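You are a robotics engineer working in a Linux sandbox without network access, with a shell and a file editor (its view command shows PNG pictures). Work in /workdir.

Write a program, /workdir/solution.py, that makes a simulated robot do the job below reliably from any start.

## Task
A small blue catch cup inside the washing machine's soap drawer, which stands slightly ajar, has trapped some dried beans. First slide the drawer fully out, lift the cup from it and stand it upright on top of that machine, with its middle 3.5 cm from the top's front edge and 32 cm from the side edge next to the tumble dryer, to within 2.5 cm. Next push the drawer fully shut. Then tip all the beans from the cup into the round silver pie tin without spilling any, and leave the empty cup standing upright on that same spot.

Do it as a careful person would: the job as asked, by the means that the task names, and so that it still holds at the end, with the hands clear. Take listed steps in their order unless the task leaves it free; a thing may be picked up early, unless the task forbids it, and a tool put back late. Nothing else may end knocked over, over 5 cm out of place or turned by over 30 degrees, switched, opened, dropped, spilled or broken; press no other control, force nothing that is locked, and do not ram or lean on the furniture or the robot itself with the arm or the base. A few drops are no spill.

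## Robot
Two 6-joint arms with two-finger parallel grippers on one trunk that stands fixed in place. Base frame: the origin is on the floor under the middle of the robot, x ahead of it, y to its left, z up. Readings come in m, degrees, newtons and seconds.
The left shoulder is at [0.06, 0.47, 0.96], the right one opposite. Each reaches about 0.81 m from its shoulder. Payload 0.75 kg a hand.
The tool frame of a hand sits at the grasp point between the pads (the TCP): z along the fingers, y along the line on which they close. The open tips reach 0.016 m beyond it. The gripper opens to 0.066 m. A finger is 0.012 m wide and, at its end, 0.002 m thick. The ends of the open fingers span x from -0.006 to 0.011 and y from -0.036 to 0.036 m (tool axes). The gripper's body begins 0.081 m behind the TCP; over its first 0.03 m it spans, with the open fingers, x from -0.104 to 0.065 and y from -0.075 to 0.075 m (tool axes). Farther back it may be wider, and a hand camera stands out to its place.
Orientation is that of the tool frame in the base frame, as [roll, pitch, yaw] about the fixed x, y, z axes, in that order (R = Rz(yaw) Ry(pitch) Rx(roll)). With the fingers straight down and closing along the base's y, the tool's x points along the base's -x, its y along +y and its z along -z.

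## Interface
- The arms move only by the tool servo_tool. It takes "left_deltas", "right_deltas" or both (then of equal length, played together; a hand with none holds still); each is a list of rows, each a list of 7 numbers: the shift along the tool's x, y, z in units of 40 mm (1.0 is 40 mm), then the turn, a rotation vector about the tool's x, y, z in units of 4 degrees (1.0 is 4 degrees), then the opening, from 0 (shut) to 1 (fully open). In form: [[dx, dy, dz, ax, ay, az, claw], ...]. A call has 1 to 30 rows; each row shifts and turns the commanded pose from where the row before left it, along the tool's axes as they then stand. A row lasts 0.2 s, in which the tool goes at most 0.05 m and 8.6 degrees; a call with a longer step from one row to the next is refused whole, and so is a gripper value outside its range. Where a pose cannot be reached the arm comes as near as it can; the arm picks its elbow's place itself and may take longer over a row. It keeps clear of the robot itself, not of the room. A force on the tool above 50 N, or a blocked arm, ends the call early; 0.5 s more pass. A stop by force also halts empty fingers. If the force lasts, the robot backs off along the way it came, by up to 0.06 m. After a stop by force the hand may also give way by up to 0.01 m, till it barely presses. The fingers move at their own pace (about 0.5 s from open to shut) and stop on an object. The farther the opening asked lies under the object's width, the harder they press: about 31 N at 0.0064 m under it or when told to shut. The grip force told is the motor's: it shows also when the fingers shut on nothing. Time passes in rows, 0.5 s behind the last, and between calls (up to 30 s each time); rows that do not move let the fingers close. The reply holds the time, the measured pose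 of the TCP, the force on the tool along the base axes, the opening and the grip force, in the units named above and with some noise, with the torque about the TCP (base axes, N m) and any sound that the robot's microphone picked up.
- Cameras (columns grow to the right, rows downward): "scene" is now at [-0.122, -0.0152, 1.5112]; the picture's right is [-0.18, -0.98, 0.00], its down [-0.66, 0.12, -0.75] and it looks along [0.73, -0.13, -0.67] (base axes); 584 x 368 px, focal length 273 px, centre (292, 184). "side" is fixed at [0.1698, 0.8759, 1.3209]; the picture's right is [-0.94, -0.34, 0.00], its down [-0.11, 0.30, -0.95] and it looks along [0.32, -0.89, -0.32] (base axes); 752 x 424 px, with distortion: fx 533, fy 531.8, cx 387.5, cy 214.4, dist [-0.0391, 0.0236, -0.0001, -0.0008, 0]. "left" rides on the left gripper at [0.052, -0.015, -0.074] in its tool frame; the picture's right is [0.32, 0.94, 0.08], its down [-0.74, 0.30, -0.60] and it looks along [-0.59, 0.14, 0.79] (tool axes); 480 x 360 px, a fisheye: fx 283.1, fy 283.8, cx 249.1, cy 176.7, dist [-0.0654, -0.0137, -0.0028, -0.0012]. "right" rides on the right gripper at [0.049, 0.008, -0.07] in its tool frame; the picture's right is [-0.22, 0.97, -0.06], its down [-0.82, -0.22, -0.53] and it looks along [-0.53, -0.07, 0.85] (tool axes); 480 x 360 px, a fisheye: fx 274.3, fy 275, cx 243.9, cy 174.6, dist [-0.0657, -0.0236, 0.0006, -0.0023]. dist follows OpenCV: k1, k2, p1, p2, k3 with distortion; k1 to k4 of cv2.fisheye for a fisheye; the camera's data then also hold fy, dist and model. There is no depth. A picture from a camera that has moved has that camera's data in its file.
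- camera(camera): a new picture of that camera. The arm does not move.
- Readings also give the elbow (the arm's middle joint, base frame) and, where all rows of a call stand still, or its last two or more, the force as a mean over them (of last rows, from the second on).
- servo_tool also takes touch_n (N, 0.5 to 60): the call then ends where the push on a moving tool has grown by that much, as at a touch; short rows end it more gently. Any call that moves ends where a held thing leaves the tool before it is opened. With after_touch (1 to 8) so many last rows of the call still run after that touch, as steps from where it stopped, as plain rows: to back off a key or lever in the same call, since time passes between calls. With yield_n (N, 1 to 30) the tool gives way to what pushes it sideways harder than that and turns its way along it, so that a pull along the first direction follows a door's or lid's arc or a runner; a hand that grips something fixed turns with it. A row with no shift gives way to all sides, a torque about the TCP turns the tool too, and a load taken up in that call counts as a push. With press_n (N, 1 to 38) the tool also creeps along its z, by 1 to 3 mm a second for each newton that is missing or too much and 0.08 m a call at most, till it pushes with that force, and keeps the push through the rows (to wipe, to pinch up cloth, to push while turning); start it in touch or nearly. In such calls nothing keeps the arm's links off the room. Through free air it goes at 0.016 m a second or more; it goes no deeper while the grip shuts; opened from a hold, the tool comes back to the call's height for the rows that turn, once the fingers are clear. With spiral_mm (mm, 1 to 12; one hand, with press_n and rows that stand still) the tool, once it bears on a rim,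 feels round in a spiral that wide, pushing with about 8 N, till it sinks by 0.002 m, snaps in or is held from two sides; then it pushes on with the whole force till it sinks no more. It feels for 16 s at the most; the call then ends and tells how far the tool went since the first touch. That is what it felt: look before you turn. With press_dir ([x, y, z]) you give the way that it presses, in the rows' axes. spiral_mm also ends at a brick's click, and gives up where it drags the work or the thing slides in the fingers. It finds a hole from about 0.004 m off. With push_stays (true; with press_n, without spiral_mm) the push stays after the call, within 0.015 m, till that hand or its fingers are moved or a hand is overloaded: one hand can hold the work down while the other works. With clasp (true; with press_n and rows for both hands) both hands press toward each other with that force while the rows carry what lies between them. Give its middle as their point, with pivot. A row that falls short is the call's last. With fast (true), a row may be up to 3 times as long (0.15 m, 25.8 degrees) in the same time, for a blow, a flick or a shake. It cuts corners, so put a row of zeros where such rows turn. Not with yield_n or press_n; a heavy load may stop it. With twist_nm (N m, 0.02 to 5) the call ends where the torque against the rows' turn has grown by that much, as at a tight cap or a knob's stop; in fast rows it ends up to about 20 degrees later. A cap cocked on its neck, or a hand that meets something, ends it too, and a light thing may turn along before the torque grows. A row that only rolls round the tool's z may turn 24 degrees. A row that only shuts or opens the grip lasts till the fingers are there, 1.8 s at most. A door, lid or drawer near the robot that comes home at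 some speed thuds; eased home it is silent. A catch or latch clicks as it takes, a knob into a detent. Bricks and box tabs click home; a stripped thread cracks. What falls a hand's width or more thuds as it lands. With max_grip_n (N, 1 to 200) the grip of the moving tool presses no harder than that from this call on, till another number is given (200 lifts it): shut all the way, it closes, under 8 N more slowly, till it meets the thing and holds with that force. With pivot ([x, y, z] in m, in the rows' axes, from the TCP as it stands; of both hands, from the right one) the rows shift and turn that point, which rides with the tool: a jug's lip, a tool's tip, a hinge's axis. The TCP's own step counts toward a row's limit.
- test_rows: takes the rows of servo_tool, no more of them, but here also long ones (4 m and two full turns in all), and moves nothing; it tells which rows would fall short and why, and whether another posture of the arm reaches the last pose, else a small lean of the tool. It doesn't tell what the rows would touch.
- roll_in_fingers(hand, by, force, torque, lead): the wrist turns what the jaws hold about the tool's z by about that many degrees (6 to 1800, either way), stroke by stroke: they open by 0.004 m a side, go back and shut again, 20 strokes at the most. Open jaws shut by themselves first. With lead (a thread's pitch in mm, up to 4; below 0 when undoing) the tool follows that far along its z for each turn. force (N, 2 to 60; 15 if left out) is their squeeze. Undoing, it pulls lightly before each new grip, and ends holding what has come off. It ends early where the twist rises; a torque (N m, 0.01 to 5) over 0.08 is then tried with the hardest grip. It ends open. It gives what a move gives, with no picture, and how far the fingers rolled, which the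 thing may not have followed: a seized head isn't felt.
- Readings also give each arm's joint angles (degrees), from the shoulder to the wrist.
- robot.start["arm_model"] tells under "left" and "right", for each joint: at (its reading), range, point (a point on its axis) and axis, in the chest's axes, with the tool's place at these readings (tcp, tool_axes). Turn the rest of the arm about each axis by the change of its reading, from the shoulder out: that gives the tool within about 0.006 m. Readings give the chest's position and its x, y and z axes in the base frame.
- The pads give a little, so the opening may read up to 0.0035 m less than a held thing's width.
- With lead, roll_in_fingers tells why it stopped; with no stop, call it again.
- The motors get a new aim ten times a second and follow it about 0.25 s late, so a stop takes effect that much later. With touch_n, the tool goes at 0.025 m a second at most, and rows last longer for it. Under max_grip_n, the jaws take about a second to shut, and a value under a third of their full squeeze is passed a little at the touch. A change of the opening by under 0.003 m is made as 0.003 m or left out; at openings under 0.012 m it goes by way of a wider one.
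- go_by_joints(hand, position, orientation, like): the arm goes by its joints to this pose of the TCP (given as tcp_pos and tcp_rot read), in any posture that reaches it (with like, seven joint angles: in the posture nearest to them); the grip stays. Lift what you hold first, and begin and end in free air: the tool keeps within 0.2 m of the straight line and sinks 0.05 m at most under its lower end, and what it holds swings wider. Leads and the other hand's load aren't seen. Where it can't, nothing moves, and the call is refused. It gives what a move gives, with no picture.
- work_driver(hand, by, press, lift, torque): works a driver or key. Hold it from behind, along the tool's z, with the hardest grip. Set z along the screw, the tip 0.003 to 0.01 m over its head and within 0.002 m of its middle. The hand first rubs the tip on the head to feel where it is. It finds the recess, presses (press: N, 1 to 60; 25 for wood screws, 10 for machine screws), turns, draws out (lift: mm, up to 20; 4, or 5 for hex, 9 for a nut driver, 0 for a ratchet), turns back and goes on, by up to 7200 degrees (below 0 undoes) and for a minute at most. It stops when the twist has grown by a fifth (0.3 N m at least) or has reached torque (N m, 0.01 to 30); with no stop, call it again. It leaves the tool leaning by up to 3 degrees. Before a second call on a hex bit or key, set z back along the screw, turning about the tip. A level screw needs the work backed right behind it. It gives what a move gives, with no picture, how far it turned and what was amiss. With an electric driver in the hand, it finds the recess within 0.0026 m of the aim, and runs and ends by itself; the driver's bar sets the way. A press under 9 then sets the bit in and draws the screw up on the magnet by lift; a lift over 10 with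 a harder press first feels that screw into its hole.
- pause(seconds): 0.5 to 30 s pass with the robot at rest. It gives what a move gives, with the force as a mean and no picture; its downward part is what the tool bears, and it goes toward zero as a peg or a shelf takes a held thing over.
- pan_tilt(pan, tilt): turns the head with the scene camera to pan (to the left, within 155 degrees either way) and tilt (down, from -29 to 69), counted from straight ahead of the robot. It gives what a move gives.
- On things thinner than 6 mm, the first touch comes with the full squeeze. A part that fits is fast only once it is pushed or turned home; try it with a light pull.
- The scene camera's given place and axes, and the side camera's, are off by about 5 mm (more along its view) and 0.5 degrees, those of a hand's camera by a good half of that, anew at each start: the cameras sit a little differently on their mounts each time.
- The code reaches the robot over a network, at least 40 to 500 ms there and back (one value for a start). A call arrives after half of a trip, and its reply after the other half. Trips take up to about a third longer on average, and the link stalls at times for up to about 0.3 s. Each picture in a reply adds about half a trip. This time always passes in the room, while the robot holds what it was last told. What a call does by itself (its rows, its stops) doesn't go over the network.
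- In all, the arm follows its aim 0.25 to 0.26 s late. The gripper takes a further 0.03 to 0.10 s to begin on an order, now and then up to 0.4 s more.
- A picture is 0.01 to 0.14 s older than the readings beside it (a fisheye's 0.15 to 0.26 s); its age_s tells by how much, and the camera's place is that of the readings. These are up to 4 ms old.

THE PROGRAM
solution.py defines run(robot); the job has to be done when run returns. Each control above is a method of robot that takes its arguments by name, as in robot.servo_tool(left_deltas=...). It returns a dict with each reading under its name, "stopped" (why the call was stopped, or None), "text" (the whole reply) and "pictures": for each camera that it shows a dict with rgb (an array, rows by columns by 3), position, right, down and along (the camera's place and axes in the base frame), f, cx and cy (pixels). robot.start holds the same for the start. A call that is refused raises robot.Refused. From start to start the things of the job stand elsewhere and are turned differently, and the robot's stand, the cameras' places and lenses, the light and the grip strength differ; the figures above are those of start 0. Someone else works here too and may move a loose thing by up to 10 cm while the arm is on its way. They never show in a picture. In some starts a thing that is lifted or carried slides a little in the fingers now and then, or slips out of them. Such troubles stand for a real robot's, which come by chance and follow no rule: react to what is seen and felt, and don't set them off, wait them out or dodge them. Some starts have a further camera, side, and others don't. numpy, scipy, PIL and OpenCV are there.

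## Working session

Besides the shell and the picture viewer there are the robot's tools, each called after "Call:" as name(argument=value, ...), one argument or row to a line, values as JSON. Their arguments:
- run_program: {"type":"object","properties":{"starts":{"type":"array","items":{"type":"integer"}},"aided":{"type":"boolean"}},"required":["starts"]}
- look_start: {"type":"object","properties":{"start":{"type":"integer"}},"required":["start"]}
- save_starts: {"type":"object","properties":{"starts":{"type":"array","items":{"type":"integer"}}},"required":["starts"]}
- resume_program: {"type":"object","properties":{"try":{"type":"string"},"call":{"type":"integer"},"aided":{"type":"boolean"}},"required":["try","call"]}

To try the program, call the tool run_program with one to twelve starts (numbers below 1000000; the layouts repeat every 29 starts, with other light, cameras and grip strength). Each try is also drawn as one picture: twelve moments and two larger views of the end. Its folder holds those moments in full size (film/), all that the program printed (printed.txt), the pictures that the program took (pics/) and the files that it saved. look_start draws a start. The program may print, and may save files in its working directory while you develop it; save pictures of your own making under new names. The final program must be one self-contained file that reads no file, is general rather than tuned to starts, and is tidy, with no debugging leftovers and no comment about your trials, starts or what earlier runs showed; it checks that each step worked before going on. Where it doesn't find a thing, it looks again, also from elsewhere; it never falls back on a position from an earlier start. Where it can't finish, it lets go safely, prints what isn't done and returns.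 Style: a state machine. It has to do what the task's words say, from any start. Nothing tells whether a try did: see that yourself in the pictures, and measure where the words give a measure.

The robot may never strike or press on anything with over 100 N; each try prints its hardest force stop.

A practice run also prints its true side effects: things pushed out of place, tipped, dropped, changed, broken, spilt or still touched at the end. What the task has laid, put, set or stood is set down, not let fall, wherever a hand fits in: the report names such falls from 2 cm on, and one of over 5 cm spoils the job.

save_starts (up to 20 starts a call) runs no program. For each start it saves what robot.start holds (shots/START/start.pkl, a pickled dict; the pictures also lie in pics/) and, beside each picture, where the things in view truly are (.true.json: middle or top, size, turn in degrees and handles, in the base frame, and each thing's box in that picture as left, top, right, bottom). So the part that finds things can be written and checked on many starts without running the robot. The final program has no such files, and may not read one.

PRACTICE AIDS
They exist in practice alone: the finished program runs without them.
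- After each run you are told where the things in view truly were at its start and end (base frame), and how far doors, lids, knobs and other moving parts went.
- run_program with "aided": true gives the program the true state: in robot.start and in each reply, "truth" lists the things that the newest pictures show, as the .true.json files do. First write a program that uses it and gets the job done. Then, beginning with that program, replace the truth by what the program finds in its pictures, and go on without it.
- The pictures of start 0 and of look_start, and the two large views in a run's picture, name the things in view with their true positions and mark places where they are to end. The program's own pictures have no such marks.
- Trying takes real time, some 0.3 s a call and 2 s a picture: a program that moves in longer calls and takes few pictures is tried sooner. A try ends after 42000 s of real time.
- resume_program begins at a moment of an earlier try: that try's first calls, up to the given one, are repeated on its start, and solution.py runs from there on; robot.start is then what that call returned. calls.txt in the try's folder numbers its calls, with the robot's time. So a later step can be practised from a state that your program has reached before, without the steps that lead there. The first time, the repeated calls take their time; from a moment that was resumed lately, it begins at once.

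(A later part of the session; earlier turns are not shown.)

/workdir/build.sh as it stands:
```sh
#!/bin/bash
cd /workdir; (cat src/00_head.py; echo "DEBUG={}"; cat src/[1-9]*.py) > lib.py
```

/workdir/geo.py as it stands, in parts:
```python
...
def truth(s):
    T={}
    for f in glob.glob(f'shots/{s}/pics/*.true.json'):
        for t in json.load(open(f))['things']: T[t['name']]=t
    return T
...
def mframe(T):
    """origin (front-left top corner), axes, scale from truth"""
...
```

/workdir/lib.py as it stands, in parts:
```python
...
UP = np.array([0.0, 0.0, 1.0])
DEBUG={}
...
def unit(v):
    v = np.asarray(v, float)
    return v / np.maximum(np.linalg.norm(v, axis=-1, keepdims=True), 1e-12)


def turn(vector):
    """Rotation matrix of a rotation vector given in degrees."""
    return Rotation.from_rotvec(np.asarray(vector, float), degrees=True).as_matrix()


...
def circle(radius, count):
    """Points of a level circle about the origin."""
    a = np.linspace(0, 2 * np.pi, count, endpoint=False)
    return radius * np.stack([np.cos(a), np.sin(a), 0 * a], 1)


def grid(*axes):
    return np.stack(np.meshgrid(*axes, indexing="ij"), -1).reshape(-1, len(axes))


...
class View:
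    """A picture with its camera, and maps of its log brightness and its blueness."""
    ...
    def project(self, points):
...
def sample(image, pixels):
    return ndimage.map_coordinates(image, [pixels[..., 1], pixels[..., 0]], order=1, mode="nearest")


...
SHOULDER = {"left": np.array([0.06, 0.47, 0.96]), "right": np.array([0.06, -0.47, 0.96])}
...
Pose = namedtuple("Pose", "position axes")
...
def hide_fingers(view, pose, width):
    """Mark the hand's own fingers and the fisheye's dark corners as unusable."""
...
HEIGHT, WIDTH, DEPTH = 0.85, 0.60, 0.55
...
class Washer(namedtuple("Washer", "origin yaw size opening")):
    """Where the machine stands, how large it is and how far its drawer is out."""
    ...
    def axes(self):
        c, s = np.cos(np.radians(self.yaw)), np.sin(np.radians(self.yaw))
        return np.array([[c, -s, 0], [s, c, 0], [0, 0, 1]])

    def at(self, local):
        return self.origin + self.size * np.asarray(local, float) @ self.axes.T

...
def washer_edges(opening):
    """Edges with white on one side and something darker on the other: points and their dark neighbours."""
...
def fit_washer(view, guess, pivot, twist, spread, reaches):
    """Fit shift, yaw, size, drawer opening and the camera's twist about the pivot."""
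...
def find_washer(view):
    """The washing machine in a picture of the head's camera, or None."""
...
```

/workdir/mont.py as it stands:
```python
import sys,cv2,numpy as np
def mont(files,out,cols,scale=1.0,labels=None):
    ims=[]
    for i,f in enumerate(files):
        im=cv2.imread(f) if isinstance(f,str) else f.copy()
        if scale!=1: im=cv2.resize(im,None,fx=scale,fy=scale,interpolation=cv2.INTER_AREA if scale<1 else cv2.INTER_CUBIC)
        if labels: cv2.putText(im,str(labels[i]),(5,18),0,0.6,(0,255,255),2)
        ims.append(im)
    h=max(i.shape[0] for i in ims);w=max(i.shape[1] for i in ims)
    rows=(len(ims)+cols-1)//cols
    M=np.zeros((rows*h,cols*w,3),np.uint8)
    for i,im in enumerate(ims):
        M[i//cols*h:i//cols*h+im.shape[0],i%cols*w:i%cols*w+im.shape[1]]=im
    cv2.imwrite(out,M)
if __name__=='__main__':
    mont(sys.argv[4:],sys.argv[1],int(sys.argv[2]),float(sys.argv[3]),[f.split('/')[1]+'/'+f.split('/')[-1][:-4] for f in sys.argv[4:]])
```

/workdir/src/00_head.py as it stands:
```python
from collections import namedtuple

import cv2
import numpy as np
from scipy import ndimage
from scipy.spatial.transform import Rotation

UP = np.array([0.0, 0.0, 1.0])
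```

```bash
cd /workdir && cat >> src/40_washer.py <<'E'
def refine_washer(view, tcp, guess):
    """The machine's place as a hand sees it from near the drawer, or None."""
    twists = grid(np.arange(-12, 12.1, 1.5), np.arange(-12, 12.1, 1.5), [-4, 0, 4]) @ view.axes.T
    turns = turn(twists)
    scores = -np.sum(twists ** 2, 1) / 15
    for points, dark in washer_edges(guess.opening):
        edge, beside = (view.project(tcp + (guess.at(p) - tcp) @ turns) for p in (points, dark))
        across = 5 * unit(beside - edge)
        fall = sample(view.light, edge - across) - sample(view.light, edge + across)
        scores += np.sum(np.clip(fall, -0.2, 0.5) * sample(view.usable, edge), 1)
    spread = [0.01, 0.01, 0.008, 0.3, 0.002, 0.001, 4, 4, 4]
    washer, fit = fit_washer(view, guess, tcp, twists[scores.argmax()], spread, [16, 12, 8, 5, 3, 3])
    DEBUG.update(fit=fit)
    return washer if fit.support[:2].min() > 0.4 and fit.seen[:2].min() > 0.3 else None


E
./build.sh; cat > t_ref.py <<'E'
from geo import *
from lib import *
from mont import mont
import sys
np.set_printoptions(precision=1,suppress=True,linewidth=200)
def shots(run):
    last=None
    for i,(name,kw,r) in enumerate(pickle.load(open(f'runs/{run}/log.pkl','rb'))):
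        if 'left_tcp_pos' in r:last=r
        if name=='camera':
            c=kw['camera'];v=View(r['pictures'][c]);v.raw=r['pictures'][c]['rgb'][...,::-1].copy();v.name=c;v.i=i;v.truth={t['name']:t for t in r.get('truth',[])}
            if c in SHOULDER:
                v.pose=Pose(np.array(last[c+'_tcp_pos']),Rotation.from_euler('xyz',last[c+'_tcp_rot'],degrees=True).as_matrix());v.width=last[c+'_width'];hide_fingers(v,v.pose,v.width)
            yield v
if __name__=='__main__':
  ims=[]
  for run in sys.argv[1:]:
    o,R,k=mframe(truth(int(run.split('start')[1])%29));g=np.array([-.04,-.07,-.03])
    for v in shots(run):
        if v.name=='scene':w0=find_washer(v);print(run,(w0.at(g)-o-k*R@g)*1000);continue
        w=refine_washer(v,v.pose.position,w0);F=DEBUG['fit'];x=F.values
        w=Washer(w0.origin+x[:3]+UP*HEIGHT*(x[4]-w0.size),*x[3:6])
        print('  ',(w.at(g)-o-k*R@g)*1000,'tw',x[6:],'op %.1f'%(x[5]*1000),(F.support*100).round())
        im=v.raw.copy();im[v.usable<1,2]//=2
        for p,_ in washer_edges(w.opening):
            for u in v.project(v.pose.position+(w.at(p)-v.pose.position)@turn(x[6:])):cv2.circle(im,tuple(np.clip(u.round(),-99,999).astype(int).tolist()),1,(0,255,0),-1)
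        ims.append(im)
  mont(ims,'v/a.png',3)
E
python3 t_ref.py 009_start4 009_start27 009_start8
```

```text
009_start4 [-2.1 -0.9 -1.4]
   [-1.  13.7  0. ] tw [ 1.6 -2.1 -2.3] op 38.3 [ 92.  96.  67.  92. 100. 100.   0. 100. 100.  80.  81.]
   [-0.6  8.2  0.2] tw [ 1.5 -2.1 -2.5] op 39.3 [ 83.  96.  58.  92. 100.  75.  71. 100.   0.  90.  69.]
   [-2.1  6.5  2.9] tw [ 0.5 -2.7 -3. ] op 39.7 [ 62.  92.  55.  83. 100.  75. 100.   0.   0.  80.  25.]
009_start27 [-3.6  1.9 -3.2]
   [-9.9 -4.7  4.8] tw [ 2.7 -1.5  0.3] op 37.8 [100. 100.   0.   0.   0.   0.  83.   0.   0.   0.   0.]
   [-12.8  -7.1   4.3] tw [ 2.6 -1.6  0.4] op 38.0 [100.  94.   0.   0.   0.   0.  93.   0.   0.   0.   0.]
   [-15.8  -9.    3.7] tw [ 2.3 -1.7  0.7] op 38.5 [100. 100.   0.   0.   0.   0. 100.   0.   0.   0.   0.]
009_start8 [-10.9  -2.    9.7]
   [ 2.3 -0.   7.1] tw [-1.5 -1.2 -2.7] op 37.9 [94. 93.  0.  0.  0.  0.  0.  0. 20.  0.  0.]
   [ 0.4 -1.3  9.3] tw [ 1.1 -3.8 -1.2] op 38.2 [100.  92.   0.   0.   0.   0.   0.   0.  10.   0.   0.]
   [-6.5  2.3 13.1] tw [ 1.1 -5.6 -1.3] op 38.5 [83. 86.  0.  0.  0.  0.  0.  0. 10.  0.  0.]
```

View /workdir/v/a.png

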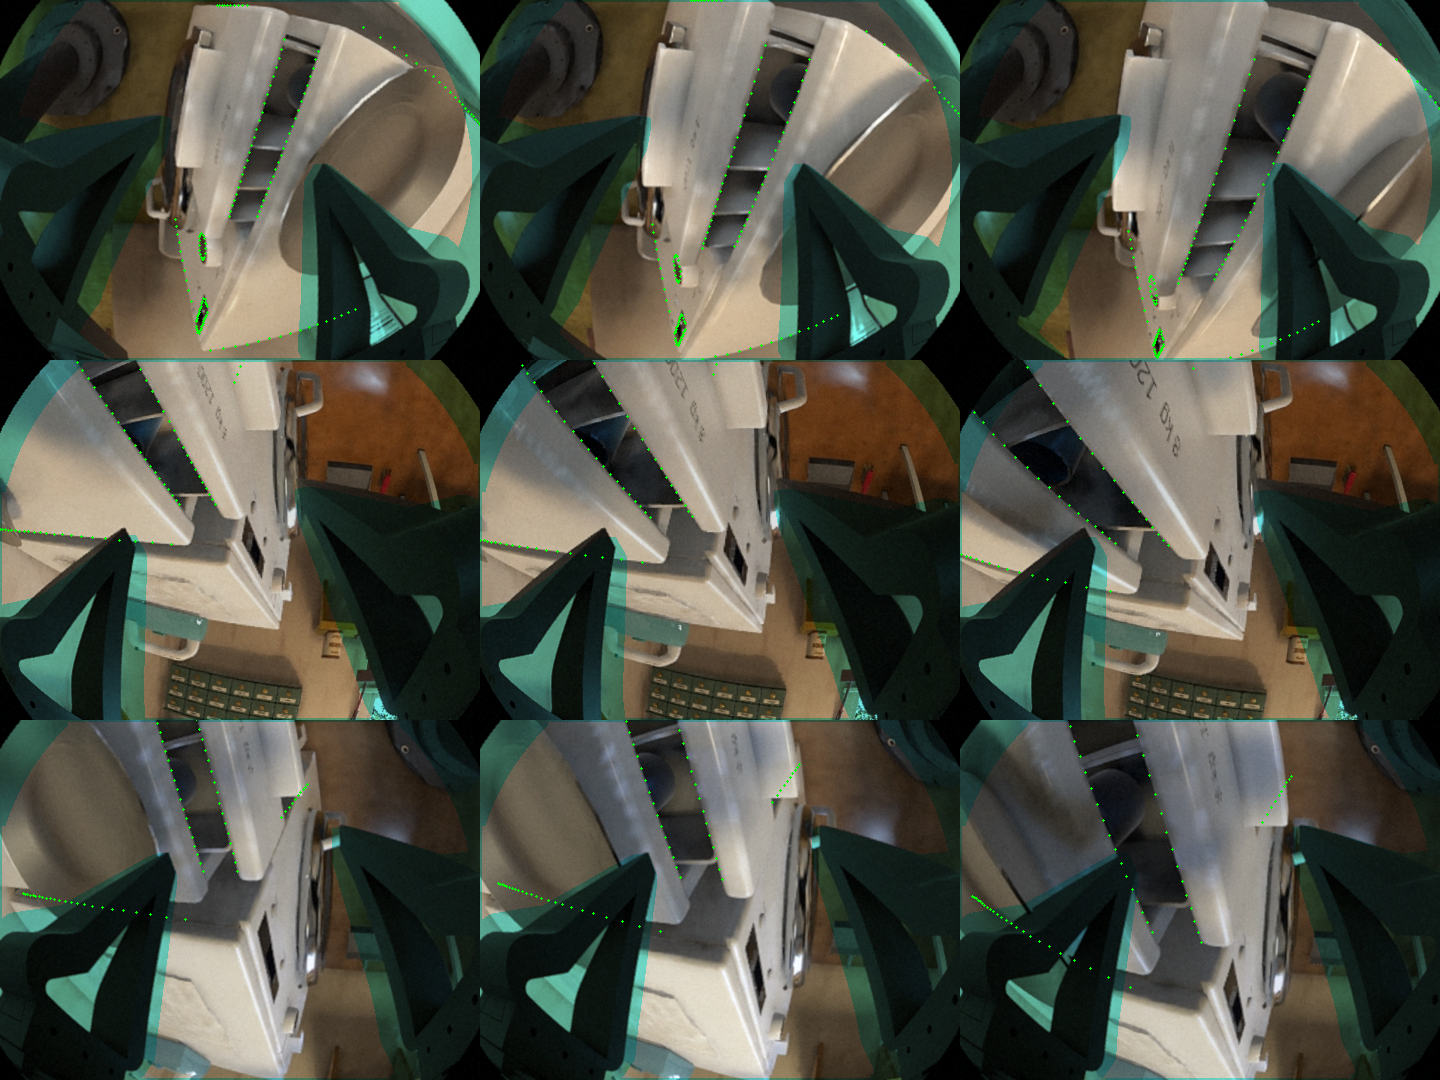

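```bash
cd /workdir && ls && cat build.sh && wc -l src/*.py
```

```text
build.sh
dbg_log.py
exp_head.py
geo.py
lag.py
lib.py
mont.py
pics
runs
shots
solution.py
src
start0
summ.py
t_ref.py
t_washer.py
v
#!/bin/bash
cd /workdir; (cat src/00_head.py; echo "DEBUG={}"; cat src/[1-9]*.py) > lib.py
    9 src/00_head.py
  137 src/10_vision.py
   42 src/20_kin.py
  118 src/30_arm.py
  141 src/40_washer.py
  447 total
```

```bash
cd /workdir && cat src/00_head.py src/10_vision.py src/20_kin.py src/30_arm.py
```

```text
from collections import namedtuple

import cv2
import numpy as np
from scipy import ndimage
from scipy.spatial.transform import Rotation

UP = np.array([0.0, 0.0, 1.0])

# ---------------------------------------------------------------- geometry helpers

def unit(v):
    v = np.asarray(v, float)
    return v / np.maximum(np.linalg.norm(v, axis=-1, keepdims=True), 1e-12)


def turn(vector):
    """Rotation matrix of a rotation vector given in degrees."""
    return Rotation.from_rotvec(np.asarray(vector, float), degrees=True).as_matrix()


def turn_vector(matrix):
    return Rotation.from_matrix(matrix).as_rotvec(degrees=True)


def angle_between(a, b):
    return float(np.degrees(np.arccos(np.clip(unit(a) @ unit(b), -1, 1))))


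def circle(radius, count):
    """Points of a level circle about the origin."""
    a = np.linspace(0, 2 * np.pi, count, endpoint=False)
    return radius * np.stack([np.cos(a), np.sin(a), 0 * a], 1)


def grid(*axes):
    return np.stack(np.meshgrid(*axes, indexing="ij"), -1).reshape(-1, len(axes))


# ---------------------------------------------------------------- pictures

class View:
    """A picture with its camera, and maps of its log brightness and its blueness."""

    def __init__(self, picture):
        self.position = np.array(picture["position"], float)
        axes = np.stack([picture[k] for k in ("right", "down", "along")], 1)
        self.axes = Rotation.from_matrix(axes).as_matrix()
        self.focal = np.array([picture["f"], picture.get("fy", picture["f"])])
        self.centre = np.array([picture["cx"], picture["cy"]]) - 0.5
        self.bend = picture["dist"] if picture.get("model") == "fisheye" else None
        rgb = cv2.GaussianBlur(np.asarray(picture["rgb"], np.float32), (0, 0), 0.7)
        grey = rgb.mean(2)
        bright = (grey >= np.percentile(grey, 85)) & (grey <= np.percentile(grey, 97))
        self.rgb = rgb / np.maximum(np.median(rgb[bright], 0), 1)
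        red, blue = self.rgb[..., 0], self.rgb[..., 2]
        self.light = np.log(self.rgb.mean(2) + 0.12)
        self.blue = (blue - red) / (blue + red + 0.1)
        self.usable = np.zeros(grey.shape, np.float32)
        self.usable[2:-2, 2:-2] = 1

    def _bent(self, angle):
        return angle * (1 + sum(k * angle ** (2 * i + 2) for i, k in enumerate(self.bend)))

    def project(self, points):
        local = (np.asarray(points, float) - self.position) @ self.axes
        across, depth = local[..., :2], local[..., 2:]
        if self.bend is None:
            return self.centre + self.focal * across / np.maximum(depth, 1e-3)
        angle = np.arctan2(np.linalg.norm(across, axis=-1, keepdims=True), depth)
        radius = self._bent(np.minimum(angle, 1.15)) + 3 * np.maximum(angle - 1.15, 0)
        return self.centre + self.focal * unit(across) * radius

    def rays(self, pixels):
        across = (np.asarray(pixels, float) - self.centre) / self.focal
        radius = np.linalg.norm(across, axis=-1, keepdims=True)
        table = np.linspace(0, 1.3, 200)
        angle = np.arctan(radius) if self.bend is None else np.interp(radius, self._bent(table), table)
        return np.concatenate([unit(across) * np.sin(angle), np.cos(angle)], -1) @ self.axes.T

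    def on_level(self, pixels, height):
        rays = self.rays(pixels)
        return self.position + rays * (height - self.position[2]) / np.minimum(rays[..., 2:], -1e-3)


def sample(image, pixels):
    return ndimage.map_coordinates(image, [pixels[..., 1], pixels[..., 0]], order=1, mode="nearest")


def find_edges(view, image, pixels, normals, reach):
    """Offset (px) and strength of the steepest fall of image along each normal."""
    steps = np.arange(-reach - 1.5, reach + 1.51, 0.5)
    probes = pixels[:, None] + normals[:, None] * steps[None, :, None]
    profile, usable = sample(image, probes), sample(view.usable, probes) > 0.99
    fall = (profile[:, :-4] - profile[:, 4:]) * (usable[:, :-4] & usable[:, 4:])
    steps = steps[2:-2]
    best = 1 + np.argmax((fall * (1 - 0.5 * (steps / (reach + 1)) ** 2))[:, 1:-1], 1)
    before, peak, after = (fall[np.arange(len(fall)), best + i] for i in (-1, 0, 1))
    shift = np.clip(0.5 * (after - before) / np.maximum(2 * peak - before - after, 1e-6), -1, 1)
    return steps[best] + 0.5 * shift, peak


Fit = namedtuple("Fit", "values support seen")


def fit_outline(view, outline, start, spread, reaches):
    """Fit a model's outline to the edges of a picture.

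    outline(values) lists (map, faint, points, outer): the map falls by at least faint on the way
    from each point toward its outer neighbour. spread is how far each value may stray from start.
    The result holds, for each part, the share of its visible points that lie on an edge and the
    share of its points that are visible.
    """
    start, spread = np.asarray(start, float), np.asarray(spread, float)
    change = np.zeros(len(start))

    def pixels_of(change):
        return view.project(np.concatenate([part[2] for part in outline(start + change * spread)]))

    for reach in reaches:
        targets, normals, weights, visible = [], [], [], []
        for image, faint, points, outer in outline(start + change * spread):
            pixels = view.project(points)
            along = unit(np.gradient(pixels, axis=0))
            normal = np.stack([along[:, 1], -along[:, 0]], 1)
            normal *= np.where(np.sum(normal * (view.project(outer) - pixels), 1) < 0, -1, 1)[:, None]
            offset, strength = find_edges(view, image, pixels, normal, reach)
            visible.append(sample(view.usable, pixels) > 0.99)
            weights.append(np.clip(strength / faint - 0.5, 0, 1) * visible[-1])
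            targets.append(pixels + normal * offset[:, None])
            normals.append(normal)
        target, normal, weight = (np.concatenate(a) for a in (targets, normals, weights))
        slack = max(0.25 * reach, 0.6)

        def misses(change):
            return np.sum((pixels_of(change) - target) * normal, 1)

        for _ in range(5):
            miss = misses(change)
            slopes = np.stack([(misses(change + step) - miss) / 0.01 for step in 0.01 * np.eye(len(start))], 1)
            trust = weight / (slack ** 2 + miss ** 2)
            stiffness = slopes.T @ (slopes * trust[:, None]) + np.eye(len(start))
            change = change - np.linalg.solve(stiffness, slopes.T @ (trust * miss) + change)
    on_edge = np.split((np.abs(misses(change)) < 1.2) & (weight > 0.4), np.cumsum([len(v) for v in visible])[:-1])
    support = np.array([hit.sum() / max(seen.sum(), 1) for hit, seen in zip(on_edge, visible)])
    return Fit(start + change * spread, support, np.array([seen.mean() for seen in visible]))
# ---------------------------------------------------------------- arm kinematics

SHOULDER = {"left": np.array([0.06, 0.47, 0.96]), "right": np.array([0.06, -0.47, 0.96])}
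UPPER_ARM, FOREARM, HAND, CROOK = 0.3059, 0.3, 0.1997, 11.23
JOINT_LOW = np.array([-175.0, -104.0, 2.0, -175.0, -105.0, -175.0])
JOINT_HIGH = np.array([175.0, 70.0, 178.0, 175.0, 126.0, 175.0])
READING_SIGN = {"left": np.array([-1, 1, 1, -1, 1, -1]), "right": np.ones(6)}
TOOL_AT_ZERO = turn([0, 90, 0])

Pose = namedtuple("Pose", "position axes")


def forward(side, joints):
    heading, shoulder, elbow = joints[:3]
    upper = Rotation.from_euler("ZY", [heading, shoulder + CROOK - 90], degrees=True).as_matrix()
    fore = Rotation.from_euler("ZY", [heading, shoulder + elbow - 90], degrees=True).as_matrix()
    axes = fore @ Rotation.from_euler("XYX", joints[3:], degrees=True).as_matrix() @ TOOL_AT_ZERO
    return Pose(SHOULDER[side] + UPPER_ARM * upper[:, 0] + FOREARM * fore[:, 0] + HAND * axes[:, 2], axes)


def stretch(side, pose):
    """Distance from the shoulder to the wrist."""
    return float(np.linalg.norm(pose.position - HAND * pose.axes[:, 2] - SHOULDER[side]))


def inverse(side, pose, near=None):
    """Joint angles of a pose, with the elbow up and the wrist turned as little from near as can be."""
    wrist = pose.position - HAND * pose.axes[:, 2] - SHOULDER[side]
    span = np.clip(np.linalg.norm(wrist), 0.05, UPPER_ARM + FOREARM - 1e-6)
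    heading = np.degrees(np.arctan2(wrist[1], wrist[0]))
    rise = np.degrees(np.arctan2(wrist[2], np.hypot(*wrist[:2])))
    lift = np.degrees(np.arccos((UPPER_ARM ** 2 + span ** 2 - FOREARM ** 2) / (2 * UPPER_ARM * span)))
    dip = np.degrees(np.arccos((FOREARM ** 2 + span ** 2 - UPPER_ARM ** 2) / (2 * FOREARM * span))) - rise
    shoulder = 90 - rise - lift - CROOK
    m = Rotation.from_euler("ZY", [heading, dip], degrees=True).as_matrix().T @ pose.axes @ TOOL_AT_ZERO.T
    bent = np.degrees([np.arctan2(m[1, 0], -m[2, 0]), np.arccos(np.clip(m[0, 0], -1, 1)),
                       np.arctan2(m[0, 1], m[0, 2])])
    before = np.zeros(3) if near is None else near[3:]
    steps = [(option - before + 180) % 360 - 180 for option in (bent, bent * [1, -1, 1] + [180, 0, 180])]
    return np.concatenate([[heading, shoulder, dip - shoulder + 90], before + min(steps, key=np.linalg.norm)])


def grip_axes(bearing, lean, flipped=False):
    """Tool axes of a hand that leans from upright toward a bearing, its fingers closing level.

    The hand's camera is on the low side, or on the high side if flipped.
    """
    return turn([0, 0, bearing + 180]) @ turn([0, 180 - lean, 0]) @ turn([0, 0, 180 * flipped])


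def shifted(pose, shift):
    return Pose(pose.position + shift, pose.axes)


def backed(pose, distance):
    return shifted(pose, -distance * pose.axes[:, 2])


def straight(start, end, step=0.025, step_angle=5.0):
    """Poses along the straight way from start (left out) to end."""
    shift, swing = end.position - start.position, turn_vector(end.axes @ start.axes.T)
    count = int(np.ceil(max(np.linalg.norm(shift) / step, np.linalg.norm(swing) / step_angle, 1e-6)))
    return [Pose(start.position + shift * i / count, turn(swing * i / count) @ start.axes)
            for i in range(1, count + 1)]


def through(poses, step=0.025, step_angle=5.0):
    return [pose for a, b in zip(poses, poses[1:]) for pose in straight(a, b, step, step_angle)]


# ---------------------------------------------------------------- moving an arm

class Setback(Exception):
    """A step did not work out."""


class Arm:
    """One arm. Its joints trail their aim, so the aim leads each by the lag last seen that way."""

    def __init__(self, robot, side):
        self.robot, self.side = robot, side
        self.read(robot.start)
        self.aim = self.pose
        self.claw = 1.0
        self.lag_rising = np.array([0.2, -0.3, 0.0, 0.2, 0.1, 0.2])
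        self.lag_falling = np.array([-0.2, -2.5, -0.8, -0.2, -0.4, -0.2])

    def read(self, reply):
        side = self.side
        axes = Rotation.from_euler("xyz", reply[side + "_tcp_rot"], degrees=True).as_matrix()
        self.pose = Pose(np.array(reply[side + "_tcp_pos"]), axes)
        self.joints = inverse(side, self.pose, np.delete(reply[side + "_joint angles"], 2) * READING_SIGN[side])
        self.force = np.array(reply[side + "_wrist_force"])
        self.width = reply[side + "_width"]

    def _play(self, aims, **options):
        """Send the aims as rows; tell whether all of them ran."""
        aims = through([self.aim] + aims, 0.048, 8.3)
        for first in range(0, len(aims), 30):
            rows = []
            for aim in aims[first:first + 30]:
                shift = self.aim.axes.T @ (aim.position - self.aim.position) / 0.04
                swing = turn_vector(self.aim.axes.T @ aim.axes) / 4
                rows.append([*shift.tolist(), *swing.tolist(), self.claw])
                self.aim = aim
            reply = self.robot.servo_tool(**{self.side + "_deltas": rows}, **options)
            self.read(reply)
            if reply["stopped"]:
                self.aim = self.pose
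                return False
        return True

    def follow(self, poses, step=0.025, step_angle=5.0, touching=False):
        """Go straight from pose to pose. Unless touching, nothing may stop the hand."""
        joints = self.joints
        lag = np.clip(inverse(self.side, self.aim, joints) - joints, -4, 4)
        run = np.zeros(6)
        aims = []
        for pose in through([self.pose] + list(poses), step, step_angle):
            change = inverse(self.side, pose, joints) - joints
            joints = joints + change
            run = np.where(run * change >= 0, run + change, change)
            wanted = np.where(change > 0, self.lag_rising, self.lag_falling)
            lag = lag + (wanted - lag) * np.minimum(np.abs(change) / 0.15, 1)
            aims.append(forward(self.side, joints + lag))
        ran = self._play(aims + aims[-1:])
        if touching:
            return ran
        if not ran or np.linalg.norm(self.pose.position - poses[-1].position) > 0.025:
            raise Setback(f"the {self.side} hand was held up on its way")
        seen = joints + lag - self.joints
        telling = (np.abs(run) > 0.15) & (np.abs(seen) < 4)
        self.lag_rising = np.where(telling & (run > 0), seen, self.lag_rising)
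        self.lag_falling = np.where(telling & (run < 0), seen, self.lag_falling)
        return True

    def settle(self, pose, within=0.0015):
        """Go to a pose and make good what is left of the error."""
        for _ in range(3):
            self.follow([pose], 0.015, 4.0)
            if np.linalg.norm(self.pose.position - pose.position) < within:
                break

    def swing(self, joints):
        """Go through free air by the joints."""
        pose = forward(self.side, joints)
        reply = self.robot.go_by_joints(
            hand=self.side, position=pose.position.tolist(),
            orientation=Rotation.from_matrix(pose.axes).as_euler("xyz", degrees=True).tolist(),
            like=np.insert(joints * READING_SIGN[self.side], 2, 0).tolist())
        self.read(reply)
        self.aim = self.pose if reply["stopped"] else pose
        if reply["stopped"]:
            raise Setback(f"the {self.side} arm was held up on its way")

    def set_claw(self, claw, **options):
        self.claw = float(claw)
        self._play([self.aim] * 3, **options)
```

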